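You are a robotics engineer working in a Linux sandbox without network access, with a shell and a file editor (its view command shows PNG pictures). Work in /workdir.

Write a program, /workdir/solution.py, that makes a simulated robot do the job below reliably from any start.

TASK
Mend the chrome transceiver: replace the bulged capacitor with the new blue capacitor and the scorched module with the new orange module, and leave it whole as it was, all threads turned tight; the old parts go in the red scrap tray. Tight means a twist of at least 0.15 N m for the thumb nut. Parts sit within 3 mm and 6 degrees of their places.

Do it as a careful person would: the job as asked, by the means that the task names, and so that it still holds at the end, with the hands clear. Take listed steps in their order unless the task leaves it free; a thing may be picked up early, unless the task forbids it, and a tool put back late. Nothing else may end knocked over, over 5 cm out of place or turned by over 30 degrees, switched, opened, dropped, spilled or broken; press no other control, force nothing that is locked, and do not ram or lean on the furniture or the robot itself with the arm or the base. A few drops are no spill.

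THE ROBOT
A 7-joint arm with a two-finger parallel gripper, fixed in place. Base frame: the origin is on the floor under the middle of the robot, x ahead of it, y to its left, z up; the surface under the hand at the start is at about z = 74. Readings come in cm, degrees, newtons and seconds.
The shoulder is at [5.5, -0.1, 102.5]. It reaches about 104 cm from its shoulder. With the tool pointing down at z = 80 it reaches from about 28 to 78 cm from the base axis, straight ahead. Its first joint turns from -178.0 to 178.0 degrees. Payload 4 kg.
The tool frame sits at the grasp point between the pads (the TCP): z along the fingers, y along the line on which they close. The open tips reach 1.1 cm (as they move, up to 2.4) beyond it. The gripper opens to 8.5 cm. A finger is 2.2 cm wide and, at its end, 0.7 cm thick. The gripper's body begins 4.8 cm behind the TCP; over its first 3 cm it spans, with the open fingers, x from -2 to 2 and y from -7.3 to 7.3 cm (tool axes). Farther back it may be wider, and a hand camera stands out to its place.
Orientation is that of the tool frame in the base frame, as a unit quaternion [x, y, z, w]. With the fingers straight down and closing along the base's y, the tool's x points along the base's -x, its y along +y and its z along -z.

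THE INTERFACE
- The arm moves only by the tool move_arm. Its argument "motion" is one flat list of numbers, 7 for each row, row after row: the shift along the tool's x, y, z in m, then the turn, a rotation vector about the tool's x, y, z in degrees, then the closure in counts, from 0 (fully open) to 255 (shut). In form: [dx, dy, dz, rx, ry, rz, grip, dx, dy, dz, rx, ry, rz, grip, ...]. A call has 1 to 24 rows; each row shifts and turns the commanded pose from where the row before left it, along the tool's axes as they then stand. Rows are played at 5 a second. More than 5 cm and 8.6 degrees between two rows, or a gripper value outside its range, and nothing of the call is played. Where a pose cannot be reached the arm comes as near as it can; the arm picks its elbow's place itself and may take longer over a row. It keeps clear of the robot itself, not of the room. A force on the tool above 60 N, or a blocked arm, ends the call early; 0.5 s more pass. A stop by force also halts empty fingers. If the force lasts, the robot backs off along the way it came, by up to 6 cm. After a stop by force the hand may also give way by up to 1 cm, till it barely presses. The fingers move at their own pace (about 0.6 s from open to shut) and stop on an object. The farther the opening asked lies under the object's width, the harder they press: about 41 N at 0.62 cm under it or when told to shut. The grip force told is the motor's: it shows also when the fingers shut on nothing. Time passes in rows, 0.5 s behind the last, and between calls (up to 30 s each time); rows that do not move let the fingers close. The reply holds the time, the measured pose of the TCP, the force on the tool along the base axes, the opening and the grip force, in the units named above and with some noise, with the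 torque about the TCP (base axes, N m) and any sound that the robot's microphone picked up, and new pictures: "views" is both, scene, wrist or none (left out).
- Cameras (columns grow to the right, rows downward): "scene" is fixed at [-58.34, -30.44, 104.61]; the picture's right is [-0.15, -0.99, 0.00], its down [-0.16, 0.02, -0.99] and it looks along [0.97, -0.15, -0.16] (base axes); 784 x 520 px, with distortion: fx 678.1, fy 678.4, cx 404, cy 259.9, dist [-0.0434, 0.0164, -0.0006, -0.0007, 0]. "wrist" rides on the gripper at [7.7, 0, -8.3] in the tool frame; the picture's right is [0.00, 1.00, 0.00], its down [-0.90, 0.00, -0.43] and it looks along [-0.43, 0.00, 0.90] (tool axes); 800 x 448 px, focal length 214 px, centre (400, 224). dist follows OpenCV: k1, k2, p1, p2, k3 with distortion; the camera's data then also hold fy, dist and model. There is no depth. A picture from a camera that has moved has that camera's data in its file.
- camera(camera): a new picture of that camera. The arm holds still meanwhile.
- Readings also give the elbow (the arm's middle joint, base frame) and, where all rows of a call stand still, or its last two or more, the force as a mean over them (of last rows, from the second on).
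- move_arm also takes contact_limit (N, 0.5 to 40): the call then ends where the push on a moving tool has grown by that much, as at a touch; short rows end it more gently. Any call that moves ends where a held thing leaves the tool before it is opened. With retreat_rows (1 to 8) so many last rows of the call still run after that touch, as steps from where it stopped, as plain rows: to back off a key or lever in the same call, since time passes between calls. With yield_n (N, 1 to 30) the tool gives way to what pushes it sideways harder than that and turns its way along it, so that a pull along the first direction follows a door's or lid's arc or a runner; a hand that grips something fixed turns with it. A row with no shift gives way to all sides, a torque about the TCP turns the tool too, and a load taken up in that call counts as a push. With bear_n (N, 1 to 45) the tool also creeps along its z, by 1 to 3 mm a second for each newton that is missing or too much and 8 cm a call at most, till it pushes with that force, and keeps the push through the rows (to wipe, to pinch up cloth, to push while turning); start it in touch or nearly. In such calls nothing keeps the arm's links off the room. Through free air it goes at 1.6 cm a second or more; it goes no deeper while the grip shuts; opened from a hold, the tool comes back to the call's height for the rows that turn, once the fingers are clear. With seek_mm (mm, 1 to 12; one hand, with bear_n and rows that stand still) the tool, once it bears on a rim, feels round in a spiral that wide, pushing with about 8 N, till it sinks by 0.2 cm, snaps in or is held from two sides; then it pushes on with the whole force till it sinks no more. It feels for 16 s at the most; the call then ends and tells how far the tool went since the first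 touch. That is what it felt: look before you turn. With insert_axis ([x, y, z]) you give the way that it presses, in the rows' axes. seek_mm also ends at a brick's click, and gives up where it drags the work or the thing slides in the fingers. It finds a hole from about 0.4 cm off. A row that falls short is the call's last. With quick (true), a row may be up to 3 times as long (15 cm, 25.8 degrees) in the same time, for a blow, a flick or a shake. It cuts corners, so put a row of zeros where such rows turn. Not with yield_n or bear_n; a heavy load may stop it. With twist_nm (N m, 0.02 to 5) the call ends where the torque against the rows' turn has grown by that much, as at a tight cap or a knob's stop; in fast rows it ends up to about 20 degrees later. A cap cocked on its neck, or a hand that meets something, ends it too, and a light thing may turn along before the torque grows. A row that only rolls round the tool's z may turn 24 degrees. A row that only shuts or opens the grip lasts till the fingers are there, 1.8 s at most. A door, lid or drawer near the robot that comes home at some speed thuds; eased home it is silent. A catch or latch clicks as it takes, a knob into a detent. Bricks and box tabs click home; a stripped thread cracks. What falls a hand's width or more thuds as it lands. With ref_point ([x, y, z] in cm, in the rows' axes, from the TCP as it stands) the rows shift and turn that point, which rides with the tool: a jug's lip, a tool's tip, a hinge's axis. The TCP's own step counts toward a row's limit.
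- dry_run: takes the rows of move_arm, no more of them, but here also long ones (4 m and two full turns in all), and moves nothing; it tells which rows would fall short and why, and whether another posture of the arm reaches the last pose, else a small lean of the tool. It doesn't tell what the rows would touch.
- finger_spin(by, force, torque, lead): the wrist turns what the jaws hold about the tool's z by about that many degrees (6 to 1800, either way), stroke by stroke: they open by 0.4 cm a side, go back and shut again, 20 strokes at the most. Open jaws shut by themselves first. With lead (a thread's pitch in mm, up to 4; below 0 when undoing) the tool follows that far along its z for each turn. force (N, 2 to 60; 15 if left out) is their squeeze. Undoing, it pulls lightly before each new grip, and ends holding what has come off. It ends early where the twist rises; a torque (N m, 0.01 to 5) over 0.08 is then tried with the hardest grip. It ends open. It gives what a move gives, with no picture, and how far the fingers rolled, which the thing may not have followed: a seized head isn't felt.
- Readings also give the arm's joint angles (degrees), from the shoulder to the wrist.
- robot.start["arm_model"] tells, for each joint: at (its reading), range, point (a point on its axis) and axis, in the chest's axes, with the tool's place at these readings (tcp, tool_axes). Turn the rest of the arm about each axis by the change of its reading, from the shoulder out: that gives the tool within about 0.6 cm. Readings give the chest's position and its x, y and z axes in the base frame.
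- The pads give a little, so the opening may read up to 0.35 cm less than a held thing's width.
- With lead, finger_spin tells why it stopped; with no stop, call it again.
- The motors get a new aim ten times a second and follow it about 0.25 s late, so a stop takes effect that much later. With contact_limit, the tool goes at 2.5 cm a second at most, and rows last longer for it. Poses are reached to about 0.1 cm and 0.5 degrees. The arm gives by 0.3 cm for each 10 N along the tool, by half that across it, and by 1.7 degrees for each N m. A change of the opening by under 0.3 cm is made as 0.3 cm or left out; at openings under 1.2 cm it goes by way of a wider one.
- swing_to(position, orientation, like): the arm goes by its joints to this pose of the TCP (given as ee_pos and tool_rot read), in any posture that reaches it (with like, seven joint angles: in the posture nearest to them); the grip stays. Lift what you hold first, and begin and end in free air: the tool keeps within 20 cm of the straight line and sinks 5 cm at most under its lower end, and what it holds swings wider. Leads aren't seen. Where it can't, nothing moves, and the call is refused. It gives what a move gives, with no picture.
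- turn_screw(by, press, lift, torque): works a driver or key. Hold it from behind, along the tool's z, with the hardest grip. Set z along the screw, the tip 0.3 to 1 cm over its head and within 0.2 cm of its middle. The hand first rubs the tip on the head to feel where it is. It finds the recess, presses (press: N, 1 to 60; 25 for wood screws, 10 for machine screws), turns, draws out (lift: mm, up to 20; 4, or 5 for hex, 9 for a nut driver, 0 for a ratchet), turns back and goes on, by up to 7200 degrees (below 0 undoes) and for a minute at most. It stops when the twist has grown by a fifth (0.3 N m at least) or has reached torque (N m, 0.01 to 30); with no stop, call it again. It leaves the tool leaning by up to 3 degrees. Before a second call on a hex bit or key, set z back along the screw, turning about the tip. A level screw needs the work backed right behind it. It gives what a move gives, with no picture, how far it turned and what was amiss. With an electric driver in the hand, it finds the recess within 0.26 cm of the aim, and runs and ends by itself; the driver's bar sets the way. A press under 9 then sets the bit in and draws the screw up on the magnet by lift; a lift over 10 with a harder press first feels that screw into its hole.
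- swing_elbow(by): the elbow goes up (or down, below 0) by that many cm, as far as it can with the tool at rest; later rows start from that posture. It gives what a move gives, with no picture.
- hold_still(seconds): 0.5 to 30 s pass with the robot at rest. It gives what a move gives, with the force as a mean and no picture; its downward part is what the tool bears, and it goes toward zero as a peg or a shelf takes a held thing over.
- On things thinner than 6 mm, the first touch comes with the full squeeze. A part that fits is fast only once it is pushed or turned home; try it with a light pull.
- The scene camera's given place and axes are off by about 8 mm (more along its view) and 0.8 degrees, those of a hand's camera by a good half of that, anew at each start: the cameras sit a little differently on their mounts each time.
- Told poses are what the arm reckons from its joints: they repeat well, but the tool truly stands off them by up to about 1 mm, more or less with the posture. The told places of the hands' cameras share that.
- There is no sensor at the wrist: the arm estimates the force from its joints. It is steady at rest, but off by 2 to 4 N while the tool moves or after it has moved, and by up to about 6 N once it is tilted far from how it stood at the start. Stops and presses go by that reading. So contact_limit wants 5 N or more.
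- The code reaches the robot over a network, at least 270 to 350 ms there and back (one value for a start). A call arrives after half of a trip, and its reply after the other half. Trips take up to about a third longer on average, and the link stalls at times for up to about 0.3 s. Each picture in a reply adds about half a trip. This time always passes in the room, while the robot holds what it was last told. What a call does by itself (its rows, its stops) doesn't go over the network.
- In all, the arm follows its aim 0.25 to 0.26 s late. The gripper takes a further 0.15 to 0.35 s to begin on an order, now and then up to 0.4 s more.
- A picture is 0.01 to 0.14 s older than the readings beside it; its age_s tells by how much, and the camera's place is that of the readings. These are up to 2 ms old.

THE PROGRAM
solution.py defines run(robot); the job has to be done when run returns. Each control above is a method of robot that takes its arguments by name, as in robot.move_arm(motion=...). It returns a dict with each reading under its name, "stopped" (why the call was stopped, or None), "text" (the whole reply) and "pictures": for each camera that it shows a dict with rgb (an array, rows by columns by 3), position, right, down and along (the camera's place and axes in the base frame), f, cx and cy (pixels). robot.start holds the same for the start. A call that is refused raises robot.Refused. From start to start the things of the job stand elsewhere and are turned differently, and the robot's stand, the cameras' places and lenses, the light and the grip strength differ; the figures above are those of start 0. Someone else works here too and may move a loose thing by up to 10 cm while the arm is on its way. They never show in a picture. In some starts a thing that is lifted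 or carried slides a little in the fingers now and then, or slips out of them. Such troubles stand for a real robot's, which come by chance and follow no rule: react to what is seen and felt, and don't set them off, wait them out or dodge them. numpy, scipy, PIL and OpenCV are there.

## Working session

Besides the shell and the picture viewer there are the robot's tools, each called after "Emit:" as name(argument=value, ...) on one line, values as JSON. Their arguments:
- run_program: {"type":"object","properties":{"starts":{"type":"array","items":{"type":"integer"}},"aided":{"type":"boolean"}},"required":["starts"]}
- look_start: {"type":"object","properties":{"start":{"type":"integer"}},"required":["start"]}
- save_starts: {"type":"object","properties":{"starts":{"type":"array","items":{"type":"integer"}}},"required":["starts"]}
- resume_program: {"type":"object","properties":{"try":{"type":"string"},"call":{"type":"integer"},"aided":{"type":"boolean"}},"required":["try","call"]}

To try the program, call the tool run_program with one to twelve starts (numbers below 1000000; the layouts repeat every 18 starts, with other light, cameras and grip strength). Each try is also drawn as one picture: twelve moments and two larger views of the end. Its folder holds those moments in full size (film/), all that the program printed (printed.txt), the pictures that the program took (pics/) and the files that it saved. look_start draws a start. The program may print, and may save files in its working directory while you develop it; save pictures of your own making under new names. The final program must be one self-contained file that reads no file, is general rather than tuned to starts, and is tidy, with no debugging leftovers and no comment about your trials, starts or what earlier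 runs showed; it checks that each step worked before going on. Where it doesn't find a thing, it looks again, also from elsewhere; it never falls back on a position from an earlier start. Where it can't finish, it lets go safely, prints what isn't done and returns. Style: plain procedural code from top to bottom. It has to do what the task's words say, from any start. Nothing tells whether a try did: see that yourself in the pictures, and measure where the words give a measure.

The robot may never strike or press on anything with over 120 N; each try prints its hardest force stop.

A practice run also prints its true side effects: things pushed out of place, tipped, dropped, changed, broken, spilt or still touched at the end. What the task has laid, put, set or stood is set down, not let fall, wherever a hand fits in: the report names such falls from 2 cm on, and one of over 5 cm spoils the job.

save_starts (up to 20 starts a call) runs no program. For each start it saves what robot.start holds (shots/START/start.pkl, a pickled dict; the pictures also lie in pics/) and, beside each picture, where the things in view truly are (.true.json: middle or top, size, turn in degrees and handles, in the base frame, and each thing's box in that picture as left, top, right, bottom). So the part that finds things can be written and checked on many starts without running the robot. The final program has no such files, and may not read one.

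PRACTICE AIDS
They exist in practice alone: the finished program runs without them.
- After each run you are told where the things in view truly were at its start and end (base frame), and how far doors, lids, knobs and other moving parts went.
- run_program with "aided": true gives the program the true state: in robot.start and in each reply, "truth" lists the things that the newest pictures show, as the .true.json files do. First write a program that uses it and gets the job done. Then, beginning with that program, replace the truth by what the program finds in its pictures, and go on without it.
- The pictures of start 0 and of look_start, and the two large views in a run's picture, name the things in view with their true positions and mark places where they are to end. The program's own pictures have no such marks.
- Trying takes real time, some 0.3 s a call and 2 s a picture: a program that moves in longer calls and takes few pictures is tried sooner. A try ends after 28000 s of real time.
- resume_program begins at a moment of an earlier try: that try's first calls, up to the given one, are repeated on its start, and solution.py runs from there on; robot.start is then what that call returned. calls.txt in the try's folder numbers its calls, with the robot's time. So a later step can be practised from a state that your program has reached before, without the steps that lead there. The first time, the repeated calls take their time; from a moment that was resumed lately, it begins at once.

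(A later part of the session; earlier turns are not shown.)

```bash
cd /workdir && cat src/d_plan.py
```

```text
# ---------------------------------------------------------------- room for the hand and the parts

def hand_points(opening):
    """Points on the outside of the hand, in the tool frame."""
    half = opening / 2
    tip = np.interp(opening, [3, 4, 6, FULL_OPENING], [2.4, 2.26, 1.9, 1.1])
    slabs = [(-1.1, 1.1, (half, half + 0.7), tip), (-1.9, 1.9, (half + 1, half + 2, half + 3), -2.2),
             (-1.9, 1.9, (half + 4,), -4.5), (-2, 2, (6.9,), -7), (-2, 2, (0, 2, 4.3), -4.8)]
    slabs += [(-1.1, 1.1, (half, half + 0.7, half + 1.35), z) for z in (tip - 0.5, 0.5, -0.6, -1.7)]
    slabs += [(-5.4, 0, (0, 1.6), z) for z in (-8.3, -12)] + [(6, 9.6, (0, 1.4), z) for z in (-8, -11.6)]
    slabs += [(-3.7, 3.7, (0, 3), z) for z in (-10, -14, -19, -24)] + [(0, 8, (0, 4.5), -13.7)]
    return np.array([(x, side * y, z) for back, front, ys, z in slabs
                     for x in np.linspace(back, front, 5) for y in ys for side in (-1, 1)])


def footprint(length, width, z=0.0):
    return np.array([(x * length / 2, y * width / 2, z) for x in np.linspace(-1, 1, 7) for y in np.linspace(-1, 1, 7)])


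def walls_of(frame, length, width, height, wall):
    return ([(frame @ pose(side * (length - wall) / 2), wall, width, height) for side in (-1, 1)]
            + [(frame @ pose(0, side * (width - wall) / 2), length, wall, height) for side in (-1, 1)])


def boxes_of(name, frame):
    """A loose thing as upright boxes: (pose, length, width, height)."""
    if name == "tray":
        return walls_of(frame, *TRAY, 0.6)
    if is_upright(frame):
        return [(frame, *PARTS[name].size)] + ([(frame, *HANDLE)] if name == "cover" else [])
    level = pose(yaw=yaw_of(frame))
    points = carried(inv(level) @ frame, solid_of(name))
    low, high = points.min(axis=0), points.max(axis=0)
    return [(level @ pose(*(low + high)[:2] / 2, low[2]), *(high - low))]


def obstacles(leave_out=None):
    """All that the hand must keep clear of, as boxes."""
    boxes = [(S.chassis @ pose(0, -(CHASSIS[1] + KNOBS) / 2), CHASSIS[0] - 3, KNOBS, 4.5), *S.fixtures]
    boxes += [(S.chassis @ pose(PARTS[name].seat[0]), 1.4, 1.4, 7.4) for name in NUTS]
    if "cover" in S.seated:
        boxes.append((S.chassis, *CHASSIS))
    else:
        boxes += walls_of(S.chassis, *OPEN_CHASSIS, 0.4) + [(S.chassis, *OPEN_CHASSIS[:2], BOARD)]
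        boxes += [(at_height(seat_of("speaker"), BENCH) @ pose(side * 4.1), 1.0, 1.0, 5.0) for side in (-1, 1)]
        boxes += [(seat_of("can"), 4.9, 4.1, 0.5), (seat_of("new capacitor"), 2.2, 2.2, 0.5)]
        boxes += [(S.chassis @ pose(x, y), 1.0, 1.0, BOARD + 1.2) for x, y in SMALL_COMPONENTS]
    for name, frame in places().items():
        if name != leave_out:
            boxes += boxes_of(name, frame)
    return boxes


def clearance(points, boxes):
    """The least distance from the points to the boxes, each taken as standing on the bench."""
    least = np.inf
    for frame, length, width, height in boxes:
        local = carried(inv(frame), points)
        out = np.column_stack([abs(local[:, 0]) - length / 2, abs(local[:, 1]) - width / 2, local[:, 2] - height])
        least = min(least, (norm(np.maximum(out, 0), axis=1) + np.minimum(out.max(axis=1), 0)).min())
    return least


def hand_room(goal, opening, boxes):
    """How much room the hand has at goal; below zero it would touch something or can't get there."""
    if posture(goal) is None or posture(at_height(goal, CRUISE)) is None:
        return -9.0
    points = carried(goal, hand_points(opening))
    behind = (BEHIND + BEHIND_SLOPE * (points[:, 2] - BENCH) - points[:, 1]).min()
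    return min(clearance(points, boxes), behind, 5 * (points[:, 2].min() - BENCH))


def upright_grasps(name, frame):
    """Grasps of a standing part. That of no cost is the one for putting it in."""
    part = PARTS[name]
    turns = range(0, 360, 15 if is_round(name) else 90 if name.endswith(("module", "can")) else 180)
    offsets = [(0, 0)] if is_round(name) else product((0, 0.8, -0.8), (0, 0.5))
    for (aside, higher), turn, tilt in product(offsets, turns, (0, -12, 12, -24, 24, -36, 36)):
        crosswise = not is_round(name) and turn % 180 == 90
        goal = frame @ pose(yaw=turn) @ hand_pose(aside, 0, part.hold - 1.4 + higher, 0, tilt) @ pose(z=-1.4)
        cost = abs(tilt) / 150 + (abs(aside) + higher) / 8 + 0.01 * crosswise
        yield Grasp(goal, part.size[0] if crosswise else part.pinch, cost and cost + 0.4, pose())


def tip_pose(x, lift, yaw, tilt):
    """The tool with the middle of its fingertips at x, and their lower corners at the height lift."""
    return hand_pose(x, 0, lift + 1.1 * np.sin(np.radians(abs(tilt))), yaw, tilt) @ pose(z=-FINGERTIP)


def plain_grasps(name, frame):
    """Grasps by which a part is moved just as it lies; one that is askew to it may turn it a little."""
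    box, length, width, height = boxes_of(name, frame)[0]
    way = pose() if is_upright(frame) else resting(name, frame)
    shifts, lifts = np.linspace(-1, 1, 5) * (2 if length > 6 else 1), np.arange(max(height - 2.4, 0.25), height - 0.7, 0.3)
    for turn, tilt, shift, lift in product(range(0, 360, 15), (0, -15, 15, -30, 30), shifts, lifts):
        along, across = (width, length) if 45 < turn % 180 < 135 else (length, width)
        askew = np.radians(abs((turn + 45) % 90 - 45)) * (is_lying(frame) or not is_round(name))
        span = across * np.cos(askew) + min(along, across + 1) * np.sin(askew)
        rolls_out = is_round(name) and is_lying(frame) and not 45 < turn % 180 < 135 and lift > width / 2 - 0.3
        if across < 6 and askew < 0.6 and not rolls_out:
            cost = PLAIN + askew + abs(tilt) / 150 + abs(shift) / along + abs(height - 2.1 - lift) / 3 + 0.2 * (across > along)
            yield Grasp(box @ pose(yaw=turn) @ tip_pose(shift, lift, 0, tilt), span, cost, way)


def righting_grasps(name, frame):
    """Slanting grasps that leave room to set a tipped part down a quarter turn nearer to upright."""
    box, length, width, height = boxes_of(name, frame)[0]
    for turn in range(0, 360, 30 if is_round(name) and not is_lying(frame) else 90):
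        side = box @ pose(yaw=turn)
        if is_lying(frame) and side[:3, 0] @ frame[:3, 2] > -0.5:
            continue
        along, across = (width, length) if turn % 180 == 90 else (length, width)
        after = pose() if is_lying(frame) else resting(name, pose(tilt=90) @ inv(side) @ frame)
        for (yaw, tilt), lift in product(((180, -28), (180, -35), (180, -42), (0, 45)), (0.25, 0.5)):
            x = min(along / 2, 1.2) - 0.35 - 1.1 * np.cos(np.radians(tilt))
            cost = 0.2 + abs(abs(tilt) - 38) / 100 + lift / 2 + tilt / 900
            yield Grasp(side @ tip_pose(x, lift + max(height - 3, 0), yaw, tilt), across, cost, after)


def toppling_grasps(name, frame):
    """Grasps by which a tipped flat part is set down leaning so far that it sinks onto its foot."""
    if is_lying(frame):
        leaning = resting(name, pose(roll=45 * np.sign(frame[2, 1])))
        yield from (grasp._replace(cost=grasp.cost - 0.7, way=leaning) for grasp in plain_grasps(name, frame) if grasp.cost < 1.2)
        return
    box, _, width, _ = boxes_of(name, frame)[0]
    for turn, tilt in product((0, 180), (50, 56, 62)):
        side = box @ pose(yaw=turn)
        leaning = pose(-3) @ resting(name, pose(tilt=112) @ inv(side) @ frame)
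        yield Grasp(side @ tip_pose(-1.2, 0.25, 0, tilt), width, 0.3 + abs(tilt - 56) / 100, leaning)


def useful_grasps(name, frame):
    """The grasps that bring a part nearer to where it belongs."""
    if is_upright(frame):
        return upright_grasps(name, frame)
    if name.startswith("old"):
        return plain_grasps(name, frame)
    return toppling_grasps(name, frame) if name == "speaker" else righting_grasps(name, frame)


def best_grasp(name, frame, grasps, play_rooms):
    """The grasp with the most room and its opening, or None twice where none has room.

    If it can, it lies across the last one, which sets a part straight, differs from those that failed,
    and takes the part the same way round as it came out of its seat.
    """
    boxes, best = obstacles(name), (-np.inf, None, None)
    for grasp, play_room in product(sorted(grasps, key=lambda grasp: grasp.cost), play_rooms):
        opening = min(grasp.width + play_room, FULL_OPENING)
        merit = 0.1 * play_room - grasp.cost - 0.15 * abs(grasp.goal[:3, 1] @ S.pinched_along.get(name, np.zeros(3)))
        merit -= 0.4 * sum(abs(goal[:3, 1] @ grasp.goal[:3, 1]) > 0.9 and goal[:3, 2] @ grasp.goal[:3, 2] > 0.98 for goal in S.missed)
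        merit -= 0.1 * (name in ("can", "speaker", "cover") and grasp.goal[:3, 0] @ frame[:3, 0] < 0)
        room = hand_room(grasp.goal, opening, boxes) if merit + 0.8 > best[0] else -9.0
        closing = (hand_room(grasp.goal, width, boxes) for width in np.arange(grasp.width - 1, opening, 0.3))
        if room > -0.1 and all(left > -0.1 for left in closing):
            merit += min(room, 0.8) - abs(posture(grasp.goal)[6]) / 2000
            turns_it = 0 < grasp.cost < PLAIN and not is_upright(frame)
            if merit > best[0] and not (turns_it and free_spot(name, inv(grasp.goal) @ frame, opening + 0.5, grasp.way) is None):
                best = merit, grasp, opening
    return best[1:]


def best_stroke(name, frame):
    """How the shut fingertips can draw a part from a tight place: their poses at the start and the end, or None."""
    box, length, width, height = boxes_of(name, frame)[0]
    boxes, core, best = obstacles(name), carried(box, footprint(length - 1.2, width - 1.2, 1.0)), (-np.inf, None)
    walls = [wall for wall in boxes if wall[0][2, 3] + wall[3] > box[2, 3] + 1.0 and clearance(core, [wall]) < 6]
    for heading, reach in product(range(0, 360, 15), (3.5, 2.5, 1.5)):
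        way, steps = pose(yaw=heading)[:3, 0], np.arange(0, reach + 0.1, 0.5)
        rooms = np.array([[clearance(core + step * way, [wall]) for wall in walls] + [2.5] for step in steps])
        if (rooms < np.minimum(rooms[0], 0.7) - 0.1).any():
            continue
        for yaw, ahead, aside in product(range(0, 180, 30), (0, 0.4, 0.8), (0, 0.5, -0.5)):
            tried = sum(norm((box[:3, 3] + reach * way - goal[:3, 3])[:2]) < 1 for goal in S.missed)
            merit = rooms[-1].min() - (ahead + abs(aside)) / 3 - tried
            spots = [box[:3, 3] + carried(pose(yaw=heading), np.array([ahead + step, aside, 0])) for step in steps]
            poses = [hand_pose(x, y, z + height + FINGERTIP, yaw) for x, y, z in spots]
            if merit > best[0] and all(hand_room(goal, 0, boxes) > 0.2 for goal in poses):
                best = merit, (poses[0], poses[-1])
    return best[1]


def room_map(boxes):
    """For each cell of the bench map, how far it is from the nearest box or anything else but bare bench."""
    free = S.bare.astype(np.uint8)
    for frame, length, width, _ in boxes + [(S.place["tray"], *TRAY), (S.chassis, *CHASSIS)]:
        fill_hull(free, (carried(frame, rectangle(length, width, 0))[:, :2] - MAP_CORNER) / MAP_CELL)
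    return cv2.distanceTransform(np.pad(free, 1), cv2.DIST_L2, 5)[1:-1, 1:-1] * MAP_CELL


def free_spot(name, grasp, opening, way):
    """Where a part that sits in the hand as grasp tells can rest in that way, with room to take it again.

    A part that could roll is kept away from the edge of the bench.
    """
    length, width, _ = PARTS[name].size
    kept = [box for other, frame in S.kept_for.items() if other != name for box in boxes_of(other, frame)]
    for margin, spare, take_again in ((1.0, kept, True), (0.4, kept, True), (0.4, [], True), (0.4, [], False)):
        boxes = obstacles(name) + spare
        rooms = room_map(boxes)
        rows, columns = np.nonzero(rooms[::2, ::2] > width / 2 + margin - 0.5)
        spots = MAP_CORNER + 2 * MAP_CELL * np.column_stack([columns, rows])
        options = []
        for yaw in range(0, 360, 90 if name in ("cover", "speaker", "can") else 30):
            cells = (spots[:, None] + carried(pose(yaw=yaw), footprint(length, width))[:, :2] - MAP_CORNER) / MAP_CELL
            cells = np.clip(cells.round().astype(int), 0, np.array(rooms.shape[::-1]) - 1)
            room = rooms[cells[..., 1], cells[..., 0]].min(axis=1)
            turn = norm(turn_between(S.aim, pose(yaw=yaw) @ way @ inv(grasp)))
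            merit = np.minimum(room, 3.0) - 0.05 * norm(spots - S.chassis[:2, 3], axis=1) - turn / 150
            merit += 0.25 * is_round(name) * np.minimum(spots[:, 1] - S.bench[:, 1].min(), 12)
            options += [(merit[index], *spots[index], yaw) for index in np.nonzero(room > margin)[0]]
        for _, x, y, yaw in sorted(options, reverse=True):
            frame = pose(x, y, BENCH, yaw) @ way
            if x < LOOKOUT[0][0] + 4 or hand_room(frame @ inv(grasp), opening, boxes) < margin:
                continue
            if not take_again or any(cost <= (0 if is_upright(way) else 0.5) and hand_room(goal, pinch + 1.2, boxes) > margin
                                     for goal, pinch, cost, _ in useful_grasps(name, frame)):
                return frame
    return None


def tray_spot(name):
    """Where in the tray to stand the held part, clear of the rim and of what is there."""
    boxes, best = obstacles(), (-np.inf, None)
    body = np.vstack([footprint(*PARTS[name].size[:2]), footprint(*PARTS[name].size)])
    for tilt, x, y, yaw in product((0, 12, -12, 24, -24, 36, -36), np.arange(-3.5, 3.6), (-1.5, 0, 1.5), range(0, 360, 30)):
        frame = S.place["tray"] @ pose(x, y, TRAY_FLOOR + abs(tilt) / 45, yaw, tilt) @ S.way
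        goal = frame @ inv(S.grasp)
        ease = 0.05 * abs(x) - abs(tilt) / 40 - norm(turn_between(S.aim, goal)) / 600
        if ease + 1.2 > best[0]:
            room = min(clearance(carried(frame, body), boxes), hand_room(goal, S.held_width + 0.8, boxes), 1.2)
            if room > -0.5:
                best = best_of([best, (ease + room - (room < 0.2), frame)])
    if best[1] is None:
        raise Mishap("the tray is out of reach")
    return best[1]


def in_tray(name):
    return over_tray(middle_of(name, S.place[name])[:2])
```

```bash
cd /workdir && cat src/e_job.py
```

```text
# ---------------------------------------------------------------- taking and putting parts

def approach(goal, opening, feel_from=3.5, short_by=0.25):
    """Bring the open fingers down round a part."""
    open_to(opening)
    travel(at_height(goal, CRUISE))
    move(at_height(goal, min(goal[2, 3] + feel_from, CRUISE)))
    if lower(goal, 0.0, step=0.4) > short_by:
        raise Mishap("the fingers came down on something")


def grip(name, frame, width):
    """Shut the fingers on the part that rests at frame. Its width is a number, or the least and the most."""
    found = shut()
    if not np.min(width) - 0.35 < found < np.max(width) + 0.35:
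        open_to(found + 1.0)
        raise Mishap(f"the fingers did not get the {name}")
    if is_round(name) and is_upright(frame):
        frame = pose(*frame[:3, 3], yaw_of(tool()) + 180)
    S.held, S.held_width, S.grasp, S.way = name, found, inv(tool()) @ frame, pose()
    S.place.pop(name, None)
    S.seated.discard(name)


def let_go(play_room=1.0):
    """Open the fingers and go up; a finger that lies under the part is drawn out first."""
    S.pinched_along[S.held] = S.aim[:3, 1]
    open_to(S.held_width + play_room)
    if abs(S.aim[2, 1]) > 0.5:
        move(S.aim @ pose(z=-3), step=0.4)
    rise()


def seat_grasp(name):
    return seat_of(name) @ hand_pose(0, 0, PARTS[name].hold, 0)


def take_out(name):
    """Lift a part from its seat in the transceiver."""
    if name in NUTS:
        return unscrew(name)
    find_chassis()
    part = PARTS[name]
    approach(seat_grasp(name), part.pinch + 1.0)
    grip(name, seat_of(name), part.pinch)
    move(raised(S.aim, part.lead_in + 0.6), step=0.3)
    rise()


def feel_top(top):
    """Feel with the shut fingertips for the top of what is under the hand. Gives how far over top it lies."""
    goal = at_height(S.aim, top + FINGERTIP)
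    shut()
    move(raised(goal, 1.8))
    height = lower(raised(goal, -0.6), 0.6 + 0.2) - 0.6
    rise()
    return height


def check_can():
    """The can looks the same from above either way up, so feel whether it is open on top."""
    frame = S.place["can"]
    travel(hand_pose(*frame[:2, 3], CRUISE, yaw_of(frame) % 180))
    if feel_top(frame[2, 3] + PARTS["can"].size[2]) < -0.4:
        S.place["can"] = turned_over("can", frame, pose(roll=180))


def draw_out(start, end):
    """Press the shut fingertips on a part, and draw it along under them."""
    shut()
    travel(at_height(start, CRUISE))
    move(raised(start, 5))
    lower(raised(start, -0.8), 1.6)
    rest(bear_n=5)
    move(at_height(end, S.aim[2, 3]), step=0.3, bear_n=5)
    S.aim = tool()
    rise()


def seize(name, frame, grasps, rough=False):
    """Pick up a loose part by the best of the grasps, which it gives. With rough, its pose is not well known."""
    grasp, opening = best_grasp(name, frame, grasps, (3.0, 2.0, 1.2, 0.6) if rough else (1.2, 0.6))
    tight = grasp is None or grasp.cost > AWKWARD or hand_room(grasp.goal, opening, obstacles(name)) < 0.25
    if rough and tight and name != "cover" and len(S.missed) % 3 < 2:
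        stroke = best_stroke(name, frame)
        if stroke is not None:
            S.missed.append(stroke[1])
            draw_out(*stroke)
            raise Mishap(f"the {name} had to be drawn into the open")
    if grasp is None:
        raise Mishap(f"the hand has no room to take the {name}")
    if grasp.cost > 0:
        S.missed.append(grasp.goal)
    if rough or grasp.cost >= PLAIN:
        approach(grasp.goal, opening, feel_from=8, short_by=1.2)
        grip(name, raised(frame, tool()[2, 3] - grasp.goal[2, 3]), (THINNEST, opening))
        start = S.aim
        if not move(raised(start, 3), step=0.2, contact_limit=7):
            move(start, step=0.2, contact_limit=7)
            S.place[name] = frame
            let_go()
            raise Mishap(f"the {name} is caught")
    else:
        approach(grasp.goal, opening)
        grip(name, frame, grasp.width)
    S.way, S.missed = grasp.way, []
    rise()
    return grasp


def take_up(name):
    """Pick a part from the bench. Tells whether it now sits in the hand as it must for putting it in."""
    find_chassis()
    locate(name)
    if name == "can" and name in S.tumbled and is_upright(S.place[name]):
        check_can()
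    frame = S.place[name]
    return seize(name, frame, [*useful_grasps(name, frame), *plain_grasps(name, frame)]).cost == 0


def recover(name):
    """Find a part that has fallen, and take it in hand unless it can be measured where it lies."""
    frame = find_fallen_cover() if name == "cover" else find_change(name)
    if frame is None:
        return locate(name)
    spot = middle_of(name, frame)[:2]
    on_bench = clearance(np.array([[*spot, BENCH]]), [(S.chassis, *CHASSIS)]) > 0
    if name != "cover" and (on_bench or len(S.missed) % 4 == 3):
        measured = measure(name, spot, 4.5) if on_bench else None
        measured = find(name) if measured is None else measured
        if measured is not None:
            return remember(name, measured)
    seize(name, frame, (upright_grasps if name == "cover" else plain_grasps)(name, frame), rough=True)


def set_down(name, frame, slack=1.2):
    """Stand the held part at frame, feeling for what is under it."""
    goal = frame @ inv(S.grasp)
    travel(at_height(goal, CRUISE))
    move(raised(goal, 3.5))
    if lower(raised(goal, -0.8), 0.8 + slack) > 0.8 + slack:
        S.fixtures.append(boxes_of(name, frame)[0])
        raise Mishap(f"something is in the way of the {name}")
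    S.place[name] = frame
    let_go()


def park(name):
    """Set the held part down on a free piece of the bench."""
    frame = free_spot(name, S.grasp, S.held_width + 1.0, S.way)
    if frame is None:
        raise Stuck(f"there is no free place for the {name}")
    set_down(name, frame)
    S.kept_for.pop(name, None)


def over_seat(name):
    """The tool pose that puts the held part into its seat, the way round that suits the arm."""
    for turn in (0, 180):
        goal = seat_of(name) @ pose(yaw=turn) @ inv(S.grasp)
        if posture(at_height(goal, CRUISE), FULL_STRETCH) is not None:
            return goal
    raise Mishap(f"the seat of the {name} is out of reach")


def touch_seat(name, goal):
    """Bring the held part down towards goal till it touches. Gives the height that is left."""
    move(raised(goal, PARTS[name].lead_in + 1.0))
    left = lower(raised(goal, -0.6), 0.6 + PARTS[name].rests) - 0.6
    if left < -0.4:
        raise Mishap(f"the seat of the {name} is not where it was")
    return left


def insert(name):
    """Lower the held part into its seat, feeling round for it where the part stops short."""
    goal, rests = over_seat(name), PARTS[name].rests
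    travel(at_height(goal, CRUISE))
    for shift in AIMS:
        if touch_seat(name, goal @ pose(*shift)) < rests:
            return
        feel_in(9)
        if tool()[2, 3] - goal[2, 3] < rests + SLIDE:
            return
        move(raised(S.aim, 1.0), step=0.3)
    raise Mishap(f"the {name} does not go in")


def snap_in(name):
    """Push the held part into its socket till it is heard to snap home."""
    goal, S.snapped = over_seat(name), False
    travel(at_height(goal, CRUISE))
    for shift in AIMS[:2]:
        touch_seat(name, goal @ pose(*shift))
        for _ in range(3):
            if S.snapped or not feel_in(22):
                break
        if S.snapped:
            return
        move(raised(S.aim, 1.0), step=0.3)
    raise Mishap(f"the {name} does not snap in")


def sits_home(name):
    """Feel whether the part under the hand is all the way down in its seat."""
    return abs(feel_top(seat_of(name)[2, 3] + (HANDLE if name == "cover" else PARTS[name].size)[2])) < 0.3


def spin(by, torque, lead):
    S.held = None
    text = note(S.robot.finger_spin(by=by, torque=torque, lead=lead, force=20))["text"]
    S.aim = tool()
    S.grip = int(round(254 * (1 - S.reply["width"] / FULL_OPENING)))
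    return text


def unscrew(name):
    """Turn a nut off its stud and lift it."""
    part = PARTS[name]
    for rounds in range(6):
        find_chassis()
        approach(raised(seat_grasp(name), min(0.2 * rounds, 0.4)), part.pinch + 1.3)
        if "come off" in spin(-900, 1.0, -PITCH):
            grip(name, at_height(seat_of(name), S.aim[2, 3] - part.hold), part.pinch)
            rise()
            return
    raise Mishap(f"the {name} does not come off")


def screw_down(name):
    """Turn the nut that is between the fingers down till the twist has risen. Tells whether it did."""
    for rounds in range(5):
        if rounds:
            find_chassis()
            approach(raised(seat_grasp(name), max(0.4 - 0.2 * rounds, 0)), PARTS[name].pinch + 1.3)
        tight = "rose to the torque" in spin(900, TIGHT, PITCH)
        rise()
        if tight:
            return True
    return False


# ---------------------------------------------------------------- the job

def persist(step, *arguments):
    """Do a step, and begin it afresh after a mishap."""
    for _ in range(10):
        try:
            rise()
            if S.fallen and not S.held:
                recover(S.fallen)
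            S.fallen = None
            return step(*arguments)
        except (Mishap, S.robot.Refused) as mishap:
            print(f"{mishap}: trying again")
    raise Stuck("a step failed again and again")


def keep_room():
    """Set room aside on the bench for the large parts."""
    for name in ("cover", "speaker", "can"):
        frame = free_spot(name, inv(seat_grasp(name)) @ seat_of(name), PARTS[name].pinch + 1.0, pose())
        if frame is not None:
            S.kept_for[name] = frame


def stand_up(name):
    """See that a part stands upright on the bench."""
    for _ in range(6):
        if S.held != name:
            locate(name)
            if is_upright(S.place[name]):
                return
            take_up(name)
        park(name)
    raise Mishap(f"the {name} does not stand")


def lay_aside(name):
    """Move a part from the transceiver to the bench."""
    if name in S.seated:
        take_out(name)
    if S.held == name:
        park(name)
    locate(name)


def discard(name):
    """Move an old part from its socket into the scrap tray."""
    locate("tray")
    fell, S.tumbled = name in S.tumbled, S.tumbled - {name}
    if name in S.seated:
        take_out(name)
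    elif S.held != name and (fell or not in_tray(name)):
        take_up(name)
    if S.held == name:
        set_down(name, tray_spot(name))
    locate("tray")
    if not in_tray(name):
        locate(name)
    if not in_tray(name):
        raise Mishap(f"the {name} is not in the tray")
    S.done.add(name)


def fetch(name):
    """Get a part into the hand with a fresh, straight grip, by way of a free place where it is hard to take."""
    if name in S.seated:
        take_out(name)
    for _ in range(8):
        if S.held == name:
            park(name)
        if take_up(name):
            return
    raise Mishap(f"the {name} cannot be taken straight")


def install(name):
    """Fit a part from the bench into the transceiver, and check that it is home."""
    fetch(name)
    if name in LATCHED:
        snap_in(name)
    else:
        insert(name)
    S.seated.add(name)
    if name not in NUTS:
        let_go(0.8)
    elif not screw_down(name):
        raise Mishap(f"the {name} does not get tight")
    if name not in LATCHED and not sits_home(name):
        raise Mishap(f"the {name} is not home")
    S.done.add(name)


def mend():
    persist(find_transceiver)
    persist(survey)
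    keep_room()
    persist(stand_up, "new capacitor")
    for name in (*NUTS, "cover", "speaker", "can"):
        persist(lay_aside, name)
    for kind in ("capacitor", "module"):
        persist(discard, "old " + kind)
        persist(install, "new " + kind)
    for name in ("can", "speaker", "cover", *NUTS):
        persist(install, name)


def withdraw():
    """Set down what is still in the hand, and move the hand clear."""
    if S.held:
        try:
            park(S.held)
        except (Mishap, Stuck):
            if S.held:
                lower(at_height(S.aim, BENCH + FINGERTIP), np.inf)
                let_go()
    rise(CRUISE + 4)


def run(robot):
    S.robot, S.reply = robot, robot.start
    S.world, S.mount, S.gains = np.eye(4), np.eye(4), np.ones(3, np.float32)
    S.shoulder = np.array(robot.start["chest position"]) + robot.start["arm_model"]["point"][1]
    S.aim, S.leftmost, S.grip, S.held, S.fallen, S.snapped = tool(), 180, 0, None, None, False
    S.place, S.kept_for, S.pinched_along, S.fixtures, S.missed, S.tumbled, S.done = {}, {}, {}, [], [], set(), set()
    S.seated = {name for name in PARTS if not name.startswith("new")}
    try:
        mend()
    except Exception as trouble:
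        print("Giving up:", trouble)
    try:
        withdraw()
    except (Mishap, robot.Refused) as mishap:
        print("The hand may not be clear:", mishap)
    for name in PARTS:
        if name not in S.done:
            print(f"Not done: the {name} is not", "in the scrap tray" if name.startswith("old") else "fitted and checked")
```

```bash
cd /workdir && ls; ls -d */044* */045* 2>/dev/null; cat seg.sh; cat exp.py; cat build.sh; cat src/y_dev.py src/z_tail.py
```

```text
b0.py
b1.py
b2.py
b3.py
build.sh
dev.py
ds.py
ev.py
exp.py
fin.py
fin2.py
final_044.py
ins.py
lg.sh
lib.py
log.txt
mont.py
pics
plantest.py
rp.py
runs
sc.py
seg.sh
shots
solution.py
src
src_017
src_025
src_027
src_029
src_036
src_040
src_043
start0
sub.py
t1.py
t10.py
t11.py
t12.py
t13.py
t14.py
t15.py
t16.py
t17.py
t18.py
t19.py
t2.py
t20.py
t20b.py
t21.py
t22.py
t23.py
t3.py
t4.py
t5.py
t6.py
t7.py
t8.py
t9.py
v
vt.py
runs/044_start144
runs/044_start145
runs/044_start146
runs/044_start147
runs/044_start148
runs/044_start149
runs/044_start150
runs/044_start151
runs/044_start152
runs/044_start153
runs/044_start154
runs/044_start155
runs/045_start145
seg () 
{ 
    awk -v a=$2 -v b=$3 '/^ *[0-9]+ +[0-9.]+ /{n=$1} n>=a&&n<=b' runs/$1/log.txt | grep -v "^      " | sed "s/ q3=[-0-9]*//; s/{'views': 'wrist'}/pic/; s/contact_limit/cl/" | cut -c1-${4:-170}
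}
# exp.py run call body.py : dev build + restored state + body
import sys,pickle,subprocess,numpy as np,base64,zlib
from rp import *
r,call,body=sys.argv[1],int(sys.argv[2]),sys.argv[3]
L=shots(r); s=[s for s in L if s['call']==call][0]
st=dict(s['state']); st['bare']=np.load(f'runs/{r}/bare.npy')
E=[x for x in L if x['call']<call and x['tag'].startswith('find_chassis')]
if E and st['fallen']:
    v=load(E[-1]); v.rgb=cv2.imencode('.jpg',v.rgb.astype(np.uint8),[cv2.IMWRITE_JPEG_QUALITY,97])[1]; st['earlier']=(v,places())
subprocess.run(['./build.sh'])
open('solution.py','a').write(f'''

import base64,zlib
STATE=pickle.loads(zlib.decompress(base64.b64decode({base64.b64encode(zlib.compress(pickle.dumps(st)))!r})))
if 'earlier' in STATE: STATE['earlier'][0].rgb=cv2.imdecode(STATE['earlier'][0].rgb,1).astype(np.float32)
{open(body).read()}
def _run(robot):
    for k,x in STATE.items(): setattr(S,k,x)
    S.robot,S.reply=robot,robot.start; S.lifted=id(getattr(S,'grasp',0)); S.aim=tool()
    body()
''')
#!/bin/bash
cd /workdir/src
if [ "$1" = final ]; then cat a_head.py b_arm.py c_see.py c_find.py d_plan.py e_job.py > ../solution.py
else (cat a_head.py b_arm.py c_see.py c_find.py d_plan.py e_job.py; echo; cat y_dev.py z_tail.py) > ../solution.py; fi
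python -m pyflakes ../solution.py 2>/dev/null | grep -v redefinition; python -c "compile(open('../solution.py').read(),'s','exec')"
# ---- dev: truth logging and stand-ins
import pickle, time
def lean_of(frame): return np.degrees(np.arccos(np.clip(abs(frame[2, 2]), 0, 1)))
def tip_of(frame): return np.degrees(np.arccos(np.clip(frame[2, 2], -1, 1)))
TN={'right nut':'thumb nut','left nut':'thumb nut','cover':'chrome cover','speaker':'loudspeaker','can':'screening can','old capacitor':'bulged capacitor','new capacitor':'blue capacitor','old module':'scorched module','new module':'orange module','tray':'red scrap tray','chassis':'transceiver chassis'}
LOG=open('log.txt','w',buffering=1)
def log(*a): LOG.write(' '.join(map(str,a))+'\n')
def show(F): return '%.2f %.2f %.2f yaw %.1f'%(*F[:3,3],yaw_of(F))
TRUTH=[None]; SHOTS=[]; TAG=['']
def truth_of(name,near):
    c=[(norm(carried(inv(S.world),np.array(t['centre']))-near),t) for t in TRUTH[0] or [] if t['name']==TN[name] and 'centre' in t]
    if not c: return None,None
    t=min(c,key=lambda a:a[0])[1]
    return carried(inv(S.world),np.array(t['centre'])),t
def versus(name,F):
    m=carried(F,np.array([0,-0.71,3.7])) if name=='chassis' else carried(F,np.array([0,0,2.2])) if name=='cover' else middle_of(name,F)
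    c,t=truth_of(name,m)
    if c is None: return 'no truth'
    return 'err %.2f %.2f %.2f dyaw %.1f tilt %s/%.0f'%(*(m-c),(yaw_of(S.world@F)-t['yaw']+45)%90-45,t['tilt'],tip_of(F))
_snap=snap
def snap():
    v=_snap(); TRUTH[0]=S.reply.get('truth')
    import inspect
    tag='/'.join([f.function for f in inspect.stack()[1:6] if f.function not in('g','look','find','persist','<genexpr>','<listcomp>')][:3])
    SHOTS.append(dict(tag=tag,name=TAG[0],tool=tool(),world=S.world,truth=TRUTH[0],width=S.reply['width'],time=S.reply['time_s'],call=S.robot.n,pic={k:v for k,v in S.reply['pictures']['wrist'].items() if k!='rgb'},
        state={k:(dict(x) if isinstance(x,dict) else set(x) if isinstance(x,set) else x) for k,x in vars(S).items() if k not in('robot','reply','bare','earlier')}))
    pickle.dump(SHOTS,open('shots.pkl','wb'))
    if hasattr(S,'bare'): np.save('bare.npy',S.bare)
    return v
_sight,_search,_fit=sight,search,fit_outline
def search(view,name,*a,**k):
    r=_search(view,name,*a,**k); log('      search',name,'%.2f'%r[0],show(r[1]),'t%.0f'%tip_of(r[1])); return r
def fit_outline(views,name,*a,**k):
    r=_fit(views,name,*a,**k); log('      fit',name,'%.2f'%r[1],show(r[0]),'t%.0f'%tip_of(r[0])); return r
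_locate,_fc=locate,find_chassis
def locate(name):
    TAG[0]=name; _locate(name)
def find_chassis():
    old=S.chassis; v=_fc(); log('   chassis',show(S.chassis),'moved %.2f'%gap_between(old,S.chassis),versus('chassis',S.chassis)); return v
def hand_log(name,when):
    TAG[0]=name; snap(); F=tool()@S.grasp
    m=carried(F,np.array([0,0,2.2])) if name=='cover' else middle_of(name,F); c,t=truth_of(name,m)
    if c is None: log('   inhand',when,name,'not seen'); return np.zeros(3)
    d=tool()[:3,:3].T@(c-m); log('   inhand',when,name,np.round(d,2),'tilt %s/%.0f'%(t['tilt'],tip_of(F)),'dyaw %.1f'%((yaw_of(S.world@F)-t['yaw']+45)%90-45),'w',S.reply['width']); return d
_travel=travel
def travel(goal):
    if S.held and S.lifted!=id(S.grasp) and TRUTH[0]: rise(); hand_log(S.held,'lifted'); S.lifted=id(S.grasp)
    import inspect
    f=inspect.stack()[1].function
    if FAULTS and S.held and f in('set_down','insert','snap_in'): drop(goal,f)
    _travel(goal)
    if S.held and TRUTH[0] and inspect.stack()[1].function in('insert','snap_in'): hand_log(S.held,'hover')
S.lifted=None
_lower=lower
def lower(goal,*a,**k):
    import inspect
    r=_lower(goal,*a,**k); f=inspect.stack()[1].function
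    if f in('feel_top','touch_seat'): log('   '+f,TAG[0],'%.2f'%(r-0.6))
    if f=='set_down': log('   '+f,TAG[0],'%.2f'%(r-0.8))
    return r
_feel=feel_in
def feel_in(force):
    z=tool()[2,3]; t=S.reply['time_s']; r=_feel(force)
    log('   feel_in',S.held,r,'snap' if S.snapped and S.held in LATCHED else '','sank %.2f left %.2f %.0fs'%(z-tool()[2,3],(tool()@S.grasp)[2,3]-seat_of(S.held)[2,3],S.reply['time_s']-t))
    if TRUTH[0]: hand_log(S.held,'felt')
    return r
_fit_tr,_ffc,_cot=find_change,find_fallen_cover,colour_on_top
def find_change(name):
    TAG[0]=name; F=_fit_tr(name); log('   locate-in',name,*(['none'] if F is None else [show(F),versus(name,F)])); return F
_rem=remember
def remember(name,F):
    old=S.place.get(name); _rem(name,F); F=S.place[name]
    log('   locate',name,show(F),'moved %.1f'%(-1 if old is None else norm(middle_of(name,F)-middle_of(name,old))),versus(name,F))
def find_fallen_cover():
    F=_ffc(); log('   locate-in cover',show(F),versus('cover',F)); return F
def colour_on_top(view,name,F):
    r=_cot(view,name,F); log('      colour',name,'%.2f'%r,'t%.0f'%tip_of(F)); return r
FAULTS=0.0
DROPPED=set(); RNG=[]
def drop(goal,f):
    name=S.held
    if not RNG: RNG.append(np.random.default_rng(int(abs(sum(S.robot.start['ee_pos']))*100+S.robot.start['pictures']['wrist']['rgb'].sum())))
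    g=RNG[0]; key=(name,f=='set_down')
    if key in DROPPED: return
    DROPPED.add(key)
    if g.random()>FAULTS: return
    fall(name,goal,f,g)
def fall(name,goal,f,g):
    rise(); share=g.uniform(0,1); way=goal[:3,3]-S.aim[:3,3]; way[2]=0
    low=f=='test' and g.random()<0.3
    if low: share=0 if name.startswith('old') else 1
    mid=pose(*(way*share))@S.aim
    if low and share: mid=goal
    if name not in('cover','speaker','can') and not low: mid=mid@pose(tilt=g.uniform(-15,15))
    if posture(mid) is None: return
    _travel(mid); step=mid[:3,:3].T@way/norm(way)*g.uniform(0,1.2)*g.integers(2)/100
    if low:
        step=step*0; move(at_height(S.aim,min(CRUISE,seat_grasp(name)[2,3]+PARTS[name].lead_in+g.uniform(0.7,4)))); mid=S.aim
    log('!! DROP',name,f,'share %.2f'%share,show(mid))
    S.robot.move_arm(motion=[float(x) for _ in range(4) for x in [*step,0,0,0,max(0,int(254*(1-(S.held_width+2)/FULL_OPENING)))]])
    play([[0]*6]*5)

SCENARIO=None and ['new capacitor','old module','new module','can','old capacitor','speaker','cover']
def scenario():
    persist(find_transceiver); persist(survey); keep_room(); persist(stand_up,"new capacitor")
    g=np.random.default_rng(int(S.robot.start['pictures']['wrist']['rgb'].sum()))
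    for name in (*NUTS,"cover","speaker","can"):
        test=name=='left nut' or (name=='cover' and g.random()<0.6)
        if test:
            persist(take_out,name); goal=at_height(free_spot(name,S.grasp,S.held_width+1,S.way)@inv(S.grasp),CRUISE); goal[:3,:3]=S.aim[:3,:3]
            try: fall(name,goal,'x',g)
            except Mishap: pass
        try: persist(lay_aside,name)
        except Stuck: log('!! RESULT',name,'FAILED'); raise
        if test: log('!! RESULT',name,'ok')
    for name in SCENARIO:
        try:
            if name.startswith('old'):
                persist(take_out,name); goal=at_height(S.place['tray']@pose(yaw=0)@inv(S.grasp),CRUISE); goal[:3,:3]=S.aim[:3,:3]
            else:
                persist(fetch,name); goal=at_height(over_seat(name),CRUISE)
            try: fall(name,goal,'test',g)
            except Mishap: pass
            if name.startswith('old'): persist(discard,name)
            else: persist(fetch,name); hand_log(name,'again'); persist(park,name)
            log('!! RESULT',name,'ok')
        except Stuck as e:
            log('!! RESULT',name,'FAILED',e); print('FAILED',name); S.fallen=None
            if not name.startswith(('old','new')): return
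            if S.held: withdraw()
            S.missed=[]; S.gone=getattr(S,'gone',[])+[name]
if SCENARIO:
    mend=scenario
    import builtins
    def print(*a,**k):
        if a[0] in('sim','FAILED') or 'Error' in str(a[0]): builtins.print(*a,**k)

# ---- dev logging
import traceback
class Spy:
    def __init__(s,r): s.r=r; s.n=0; s.start=r.start; s.Refused=r.Refused
    def __getattr__(s,k):
        f=getattr(s.r,k)
        def g(**kw):
            try: r=f(**kw)
            except s.Refused as e: log('!! REFUSED',k,str(e)[:200],np.round(kw.get('like',[])),S.reply['joint angles']); raise
            s.n+=1
            ex=[l[:160] for l in r['text'].split('\n') if not l.startswith(('chest','elbow','joint','tool_rot','time','ee_pos','contact_f','wrist_t','width','grasp','mean','stopped in row','stops so','truth','picture'))]
            if 'ee_pos' in r:
                T=pose(*r['ee_pos']); T[:3,:3]=Rotation.from_quat(r['tool_rot']).as_matrix(); T=inv(S.world)@T
                o={a:b for a,b in kw.items() if a not in('motion','position','orientation','like')}
                log('%4d %6.1f %-5s %6.2f %6.2f %6.2f y%4.0f l%3.0f w%.2f F%s'%(s.n,r['time_s'],k[:5],*T[:3,3],np.degrees(np.arctan2(T[1,0],T[0,0])),lean_of(T),r['width'],np.round(S.world[:3,:3].T@r['contact_force']).astype(int)),'q3=%d'%r['joint angles'][2],o or '','STOP' if r['stopped'] else '',*ex)
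            return r
        return g
def _wrap(n):
    f=globals()[n]
    def g(*a,**k):
        if a and isinstance(a[0],str): TAG[0]=a[0]
        log('>>',n,*[x for x in a if isinstance(x,str)]); t=time.process_time()
        try: return f(*a,**k)
        except (Mishap,Stuck) as e: log('!!',n,e); raise
        except Exception: log(traceback.format_exc()); raise
        finally:
            if time.process_time()-t>3 and n in('free_spot','best_grasp'): log('   cpu',n,round(time.process_time()-t,1))
    g.__name__=n; globals()[n]=g
for _n in 'take_out take_up park discard insert snap_in unscrew screw_down stand_up free_spot install lay_aside find_transceiver survey recover seize'.split(): _wrap(_n)
_run=run
def run(robot):
    t=time.time()
    try: _run(Spy(robot))
    except Exception: log(traceback.format_exc()); print(traceback.format_exc()[-600:])
    print('sim',S.reply['time_s'],'real',round(time.time()-t),'cpu',round(time.process_time()))
```

```bash
cd /workdir && cat src/c_find.py
```

```text
# ---------------------------------------------------------------- finding things

def snap():
    return view_of(rest(views="wrist"))


def look(x, y, height, yaw=90):
    """Bring the camera over a spot of the bench, or as near as the arm gets, and take a picture."""
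    spot = np.clip([x, y], *LOOKOUT)
    inward = carried(inv(S.world), S.shoulder)[:2] - spot
    for back in (0, 2, -2, 4, -4, 7, -7, 10, -10, 15, -15, 20, 25):
        for tilt in (6, 14):
            camera = hand_pose(*(spot + back * inward / norm(inward)), BENCH + height, yaw, tilt)
            goal = camera @ pose(-7.7, 0, 8.3)
            goal = at_height(goal, max(goal[2, 3], CRUISE))
            if posture(goal) is not None:
                travel(goal)
                return snap()
    raise Mishap("a place was out of reach")


def overlook(spot):
    """Take a wide view straight down from high over a spot."""
    travel(facing_out(spot, BENCH + 32, 25))
    return snap()


def bench_in(view):
    """The outline of the bench top as far as a view shows it."""
    grid = ground_grid(camera_of(view)[:2, 3] - 70, 1.0, (140, 140), BENCH)
    bare = sample(tone_of(view, "bench") * clear_of(view), pixels_of(view, grid)) > 0.5
    bare = cv2.morphologyEx(bare.astype(np.uint8), cv2.MORPH_OPEN, np.ones((4, 4)))
    return cv2.convexHull(grid[bare > 0][:, :2].astype(np.float32))[:, 0] if bare.any() else np.zeros((3, 2))


def lay_work_frame(cover):
    cover = S.world @ cover
    away = cover[:2, 1] @ (cover[:2, 3] - S.shoulder[:2]) > 0
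    S.world, S.bench = at_height(cover, 0) @ pose(yaw=0 if away else 180), None
    S.aim, S.chassis = tool(), pose(z=BENCH)


def find_transceiver():
    """Lay the work frame on the transceiver, and learn from its cover how the camera sits on the hand."""
    S.world, S.mount = np.eye(4), np.eye(4)
    S.aim, view, before = tool(), snap(), None
    for attempt in range(5):
        balance_colours(view)
        S.bench = bench_in(view)
        score, frame = search(view, "far cover", pose(*camera_of(view)[:2, 3], BENCH + 4.8), 55, range(0, 180, 5))
        if score > 0.42 and before is not None and gap_between(frame, before) < 8:
            break
        way, before = frame[:2, 3] - S.aim[:2, 3], frame
        view = overlook(S.aim[:2, 3] + way * (1 if score > 0.45 else min(1, 6 * attempt / norm(way))))
    else:
        raise Mishap("the transceiver is nowhere to be seen")
    lay_work_frame(frame)
    view = look(0, 0, 30)
    balance_colours(view)
    score, frame = search(view, "cover", pose(z=BENCH + 4.8), 12, range(-90, 90, 2))
    if score < 0.55:
        raise Mishap("the transceiver could not be made out")
    lay_work_frame(frame)
    views = [view, look(0, -1, 32, 20), look(0, -1, 32, 160), look(14, -2, 27), look(-14, -2, 27)]
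    frame, share = fit_outline(views, "cover", pose(z=BENCH + 4.8), (12, 8, 4, 2, 2), calibrate=True)
    if share < 0.45:
        raise Mishap("the transceiver could not be made out")
    lay_work_frame(frame)
    x, y, _ = carried(S.world, RACK_POST) - S.shoulder
    S.leftmost = np.degrees(np.arctan2(y, x) - np.arcsin(min(RACK_ROOM / np.hypot(x, y), 1)))


def find_chassis():
    """Measure where the transceiver stands now, by its cover or by its open rim."""
    kind, level = ("cover", 4.8) if "cover" in S.seated else ("chassis", 0.0)
    for aside, height in ((0, 28), (0, 28), (6, 36), (-6, 36), (0, 28)):
        view = look(S.chassis[0, 3] + aside, S.chassis[1, 3], height)
        score, frame = search(view, kind, raised(S.chassis, level), 13, range(-30, 31, 2))
        if score > 0.4:
            frame, share = fit_outline([view], kind, frame, (8, 4, 2))
            moved = gap_between(frame, S.chassis)
            S.chassis = at_height(frame, BENCH)
            if share > 0.45 and moved < 2:
                S.earlier = view, places()
                return
    raise Mishap("the transceiver could not be made out")


def hiding(name):
    """The known things that could be taken for the named one."""
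    boxes = [(S.chassis, *CHASSIS), (S.chassis @ pose(0, -KNOBS), *CHASSIS[:2], 4.5)]
    if "cover" in S.seated:
        boxes.append((S.chassis, CHASSIS[0] - 1, 3.0, 9.2))
    for other, frame in S.place.items():
        if other not in (name, "tray"):
            boxes += boxes_of(other, frame)
    return boxes


def best_of(matches):
    return max(matches, key=lambda match: match[0])


def sight(view, name, spot, radius):
    """The best match of a loose thing within radius of a spot: (score, pose)."""
    boxes = hiding(name)
    return best_of(search(view, kind, pose(*spot, BENCH) @ way, radius, yaws, boxes) for kind, way, yaws in ways_to_rest(name))


def over_tray(spot):
    return "tray" in S.place and clearance(np.array([[*spot, BENCH]]), [(S.place["tray"], *TRAY)]) < -0.8


def profile_of(view, tone, frame, length, ys):
    """The mean of a tone along strips that run in the frame's x, at these y."""
    strips = np.array([[(x, y, 0) for x in np.linspace(-length / 2, length / 2, 7)] for y in ys])
    return sample(tone_of(view, tone), pixels_of(view, carried(frame, strips))).mean(axis=1)


def colour_on_top(view, name, frame):
    """How much of its body's colour a new part shows on top, where it has a metal disc or a white stripe."""
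    top = frame @ pose(z=PARTS[name].size[2])
    if is_round(name):
        return profile_of(view, "blue", top, 0.8, np.linspace(-0.4, 0.4, 7)).mean()
    warmth = profile_of(view, "warmth", top, 1.6, np.linspace(-0.9, 0.9, 19))
    return ramp((warmth[5:-5] / np.minimum(warmth[:-10], warmth[10:])).min(), 0.5, 1)


def shows_bar(frame, views):
    """Whether a bright bar runs across the flat speaker's top, as it does when that lies on its face."""
    top = raised(frame @ pose(z=PARTS["speaker"].size[2] / 2), 0.7)
    lights = [profile_of(view, "light", top, 4.0, (-1.7, 0, 1.7)) for view in views]
    return max(middle / max(left, right, 0.01) for left, middle, right in lights) > 1.4


def shows_mark(name, frame, views):
    return is_upright(frame) and min(colour_on_top(view, name, frame) for view in views) < 0.2


def mark_up(name, frame, views):
    """Of the poses of a new part that have this outline, the one whose z runs to the side with the mark."""
    if shows_mark(name, frame, views):
        return frame
    choices = []
    for roll in range(0, 360, 180 if is_round(name) else 90):
        way, colour = turned_over(name, frame, pose(roll=roll)), 0.45
        if is_upright(way):
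            colour = min(colour_on_top(view, name, way) for view in views)
        elif is_lying(way):
            spot, along = middle_of(name, way) + 15 * way[:3, 2], np.degrees(np.arctan2(way[1, 2], way[0, 2]))
            colour = colour_on_top(look(*spot[:2], 24, (along + 90) % 180), name, way)
        choices.append((-colour, way))
    return best_of(choices)[1]


def settle(views, name, kind, frame):
    """Fit a thing's outline on the level of the bench, unless it plainly rests on something higher."""
    boxes, spot = hiding(name), middle_of(name, frame)[:2]
    lifted, share = fit_outline(views, kind, frame, (7, 4, 2), boxes, rise_by=2)
    on_block = clearance(np.array([[*spot, BENCH]]), S.fixtures) < 0
    rise_by = lifted[2, 3] - frame[2, 3]
    if rise_by > (0.3 if on_block else 0.9):
        return lifted, share - 0.3 * (not on_block)
    return fit_outline(views, kind, raised(lifted, -rise_by), (3, 2), boxes)


def pose_in(views, name, spot):
    """The pose of a thing near a spot, in the way of resting that fits the views best; None where none fits."""
    fits, floor = [], pose(*spot, BENCH + TRAY_FLOOR * (name != "tray" and over_tray(spot)))
    for kind, way, yaws in ways_to_rest(name):
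        score, frame = best_of(search(view, kind, floor @ way, 2, yaws, hiding(name)) for view in views)
        if score > 0.5:
            frame, share = settle(views, name, kind, frame)
            if name == "speaker" and not is_lying(frame) and shows_bar(frame, views) == is_upright(frame):
                continue
            if min(score, share) > 0.85 or (name == "new module" and share > 0.4 and shows_mark(name, frame, views)):
                return frame
            if share > 0.5:
                fits.append((score + share, frame))
    return best_of(fits)[1] if fits else None


def measure(name, spot, radius=12):
    """Take two close views of a thing near a spot. Gives its pose, or None where it is not there."""
    height = 30 if name == "cover" else 24
    first = look(spot[0] - 5, spot[1], height)
    score, frame = sight(first, name, spot, radius)
    if score < 0.4:
        return None
    spot = middle_of(name, frame)[:2]
    second = look(spot[0] + 5, spot[1], height)
    if norm(camera_of(first)[:2, 3] - spot) > 8:
        first = look(spot[0] - 5, spot[1], height)
    frame = pose_in([first, second], name, spot)
    if frame is not None and name.startswith("new"):
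        return mark_up(name, frame, [first, second])
    return frame


def guesses(name):
    """Spots where a thing may be: where it was last, then what wide views of the bench suggest."""
    if name in S.place:
        spot = middle_of(name, S.place[name])[:2]
        yield spot
        yield spot - (0, 6)
    for x, y in SURVEY_SPOTS:
        score, frame = sight(look(x, y, 36), name, (x, y), 24)
        if score > 0.35:
            yield middle_of(name, frame)[:2]


def remember(name, frame):
    """Note a thing's pose: of those that look alike, the one that is nearest to the last."""
    turns = [pose(), pose(yaw=180)] + (name == "can") * [pose(tilt=180), pose(roll=180)]
    last = S.place.get(name, frame)
    S.place[name] = min((turned_over(name, frame, turn) for turn in turns), key=lambda way: norm(turn_between(way, last)))


def find(name):
    """The pose of a loose thing wherever it is on the bench, or None."""
    return next((frame for spot in guesses(name) for frame in [measure(name, spot)] if frame is not None), None)


def locate(name):
    """Find a loose thing afresh."""
    frame = find(name)
    if frame is None:
        raise Mishap(f"the {name} is nowhere to be seen")
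    remember(name, frame)


def find_change(name):
    """The rough pose of a fallen part, by what has changed since the last look at the transceiver; or None."""
    earlier, place = S.earlier
    travel(earlier.aim)
    open_to(earlier.opening)
    view, level = snap(), CHASSIS[2] if "cover" in S.seated else BOARD
    changed = changes_between(view, earlier, 0.1 if name in NUTS else 0.3)
    old_place = clear_of(view) - clear_of(view, boxes_of(name, place[name]))
    if name in NUTS and (changed * old_place).sum() > 0.4 * old_place.sum():
        # The gap that a nut has left, and its image in the cover, are as dark and as round as the nut.
        changed *= clear_of(view, [(raised(place[name], -2.5), 3.2, 3.2, 5.0)])
    else:
        changed = np.maximum(changed, 0.5 * old_place)
    changed *= clear_of(earlier) * (1 - tone_of(view, "green")) * (1 - tone_of(view, "bare"))
    inside = 1 - clear_of(view, [(raised(S.chassis, level), *INNER_CHASSIS, PARTS[name].size[2])])
    view.tones.update(anywhere=changed, inside=changed * inside, outside=changed * clear_of(view, [(S.chassis, *CHASSIS)]))
    regions = [("inside", raised(S.chassis, level), 10), ("outside", pose(*S.place[name][:2, 3], BENCH), 18)]
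    trials = [(region, floor @ way, radius, kind, yaws)
              for (region, floor, radius), (kind, way, yaws) in product(regions, ways_to_rest(name))]
    if name == "speaker":
        perches = [raised(S.chassis, height) @ resting(name, pose(tilt=tilt)) for height, tilt in SPEAKER_PERCHES]
        trials += [("anywhere", perch, 12, name, range(0, 360, 8)) for perch in perches]
    matches = []
    for region, near, radius, kind, yaws in trials:
        _, near = search(view, kind, near, radius, yaws, tone=region)
        matches.append((*search(view, kind, near, 1.5, range(-9, 10, 3), tone=region), kind, region))
    fits = []
    for score, near, kind, region in matches:
        if score > max(0.35, best_of(matches)[0] - 0.13):
            frame, share = fit_outline([view], kind, near, (4, 2), tone=region)
            unlikely = name.endswith("capacitor") and not is_lying(frame)
            fits.append((score + share - 0.3 * unlikely, frame if share > 0.5 else near))
    return best_of(fits)[1] if fits else None


def find_fallen_cover():
    """The pose of the cover after a fall: flat on the bench, on top of the chassis or leaning on it."""
    (x, y), yaw = S.place["cover"][:2, 3], yaw_of(S.place["cover"])
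    views = [look(x + aside, y, 34) for aside in (-8, 8)]
    boxes = [box for name, frame in S.place.items() if name not in ("cover", "tray") for box in boxes_of(name, frame)]
    fits = []
    for height, tilt in ((0, 0), (5.5, 0), (3, 17), (3, -17)):
        near = pose(x, y, BENCH + height, yaw, tilt)
        _, frame = best_of(search(view, "fallen cover", near, 12, range(-90, 90, 5), boxes) for view in views)
        fits.append(fit_outline(views, "fallen cover", frame, (12, 8, 4, 2), boxes, rise_by=3, lean_by=15)[::-1])
    share, frame = best_of(fits)
    if share < 0.3:
        raise Mishap("the cover is nowhere to be seen")
    return frame


def map_bench(views):
    """Map the bare bench top, and take its outline: nothing is looked for beyond that."""
    grid = ground_grid(MAP_CORNER, MAP_CELL, MAP_SHAPE, BENCH)
    bare = np.zeros(MAP_SHAPE, np.uint8)
    for view in views:
        bare |= sample(tone_of(view, "bare") * clear_of(view, hiding("tray")), pixels_of(view, grid)) > 0.5
    S.bare = cv2.medianBlur(bare, 3)
    wide = cv2.morphologyEx(S.bare, cv2.MORPH_OPEN, np.ones((11, 11)), borderValue=0)
    points = grid[cv2.erode(wide, np.ones((3, 3))) > 0][:, :2]
    S.bench = cv2.convexHull(np.vstack([points, points * (1, 0) + (0, BEHIND + 6.5)]).astype(np.float32))[:, 0]


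def survey():
    """Map the bench, and find the tray, the new parts and the wooden blocks on it."""
    views = [look(x, y, 36) for x, y in SURVEY_SPOTS]
    map_bench(views)
    for name in ("tray", "new module", "new capacitor"):
        score, frame = best_of(sight(view, name, spot, 24) for view, spot in zip(views, SURVEY_SPOTS))
        if score > 0.45:
            S.place[name] = frame
            for box, length, width, _ in boxes_of(name, frame):
                corners = carried(box, rectangle(length + 1.5, width + 1.5, 0))
                fill_hull(S.bare, (corners[:, :2] - MAP_CORNER) / MAP_CELL, 1)
    S.fixtures.clear()
    for view, spot in zip(views, SURVEY_SPOTS):
        for _ in range(2):
            boxes = hiding("block") + S.fixtures
            score, frame = search(view, "block", pose(*spot, BENCH), 22, range(0, 180, 6), boxes)
            if score > 0.6:
                S.fixtures.append((fit_outline(views, "block", frame, boxes=boxes)[0], *BLOCK))
    locate("tray")
    locate("new module")
    find_chassis()
```

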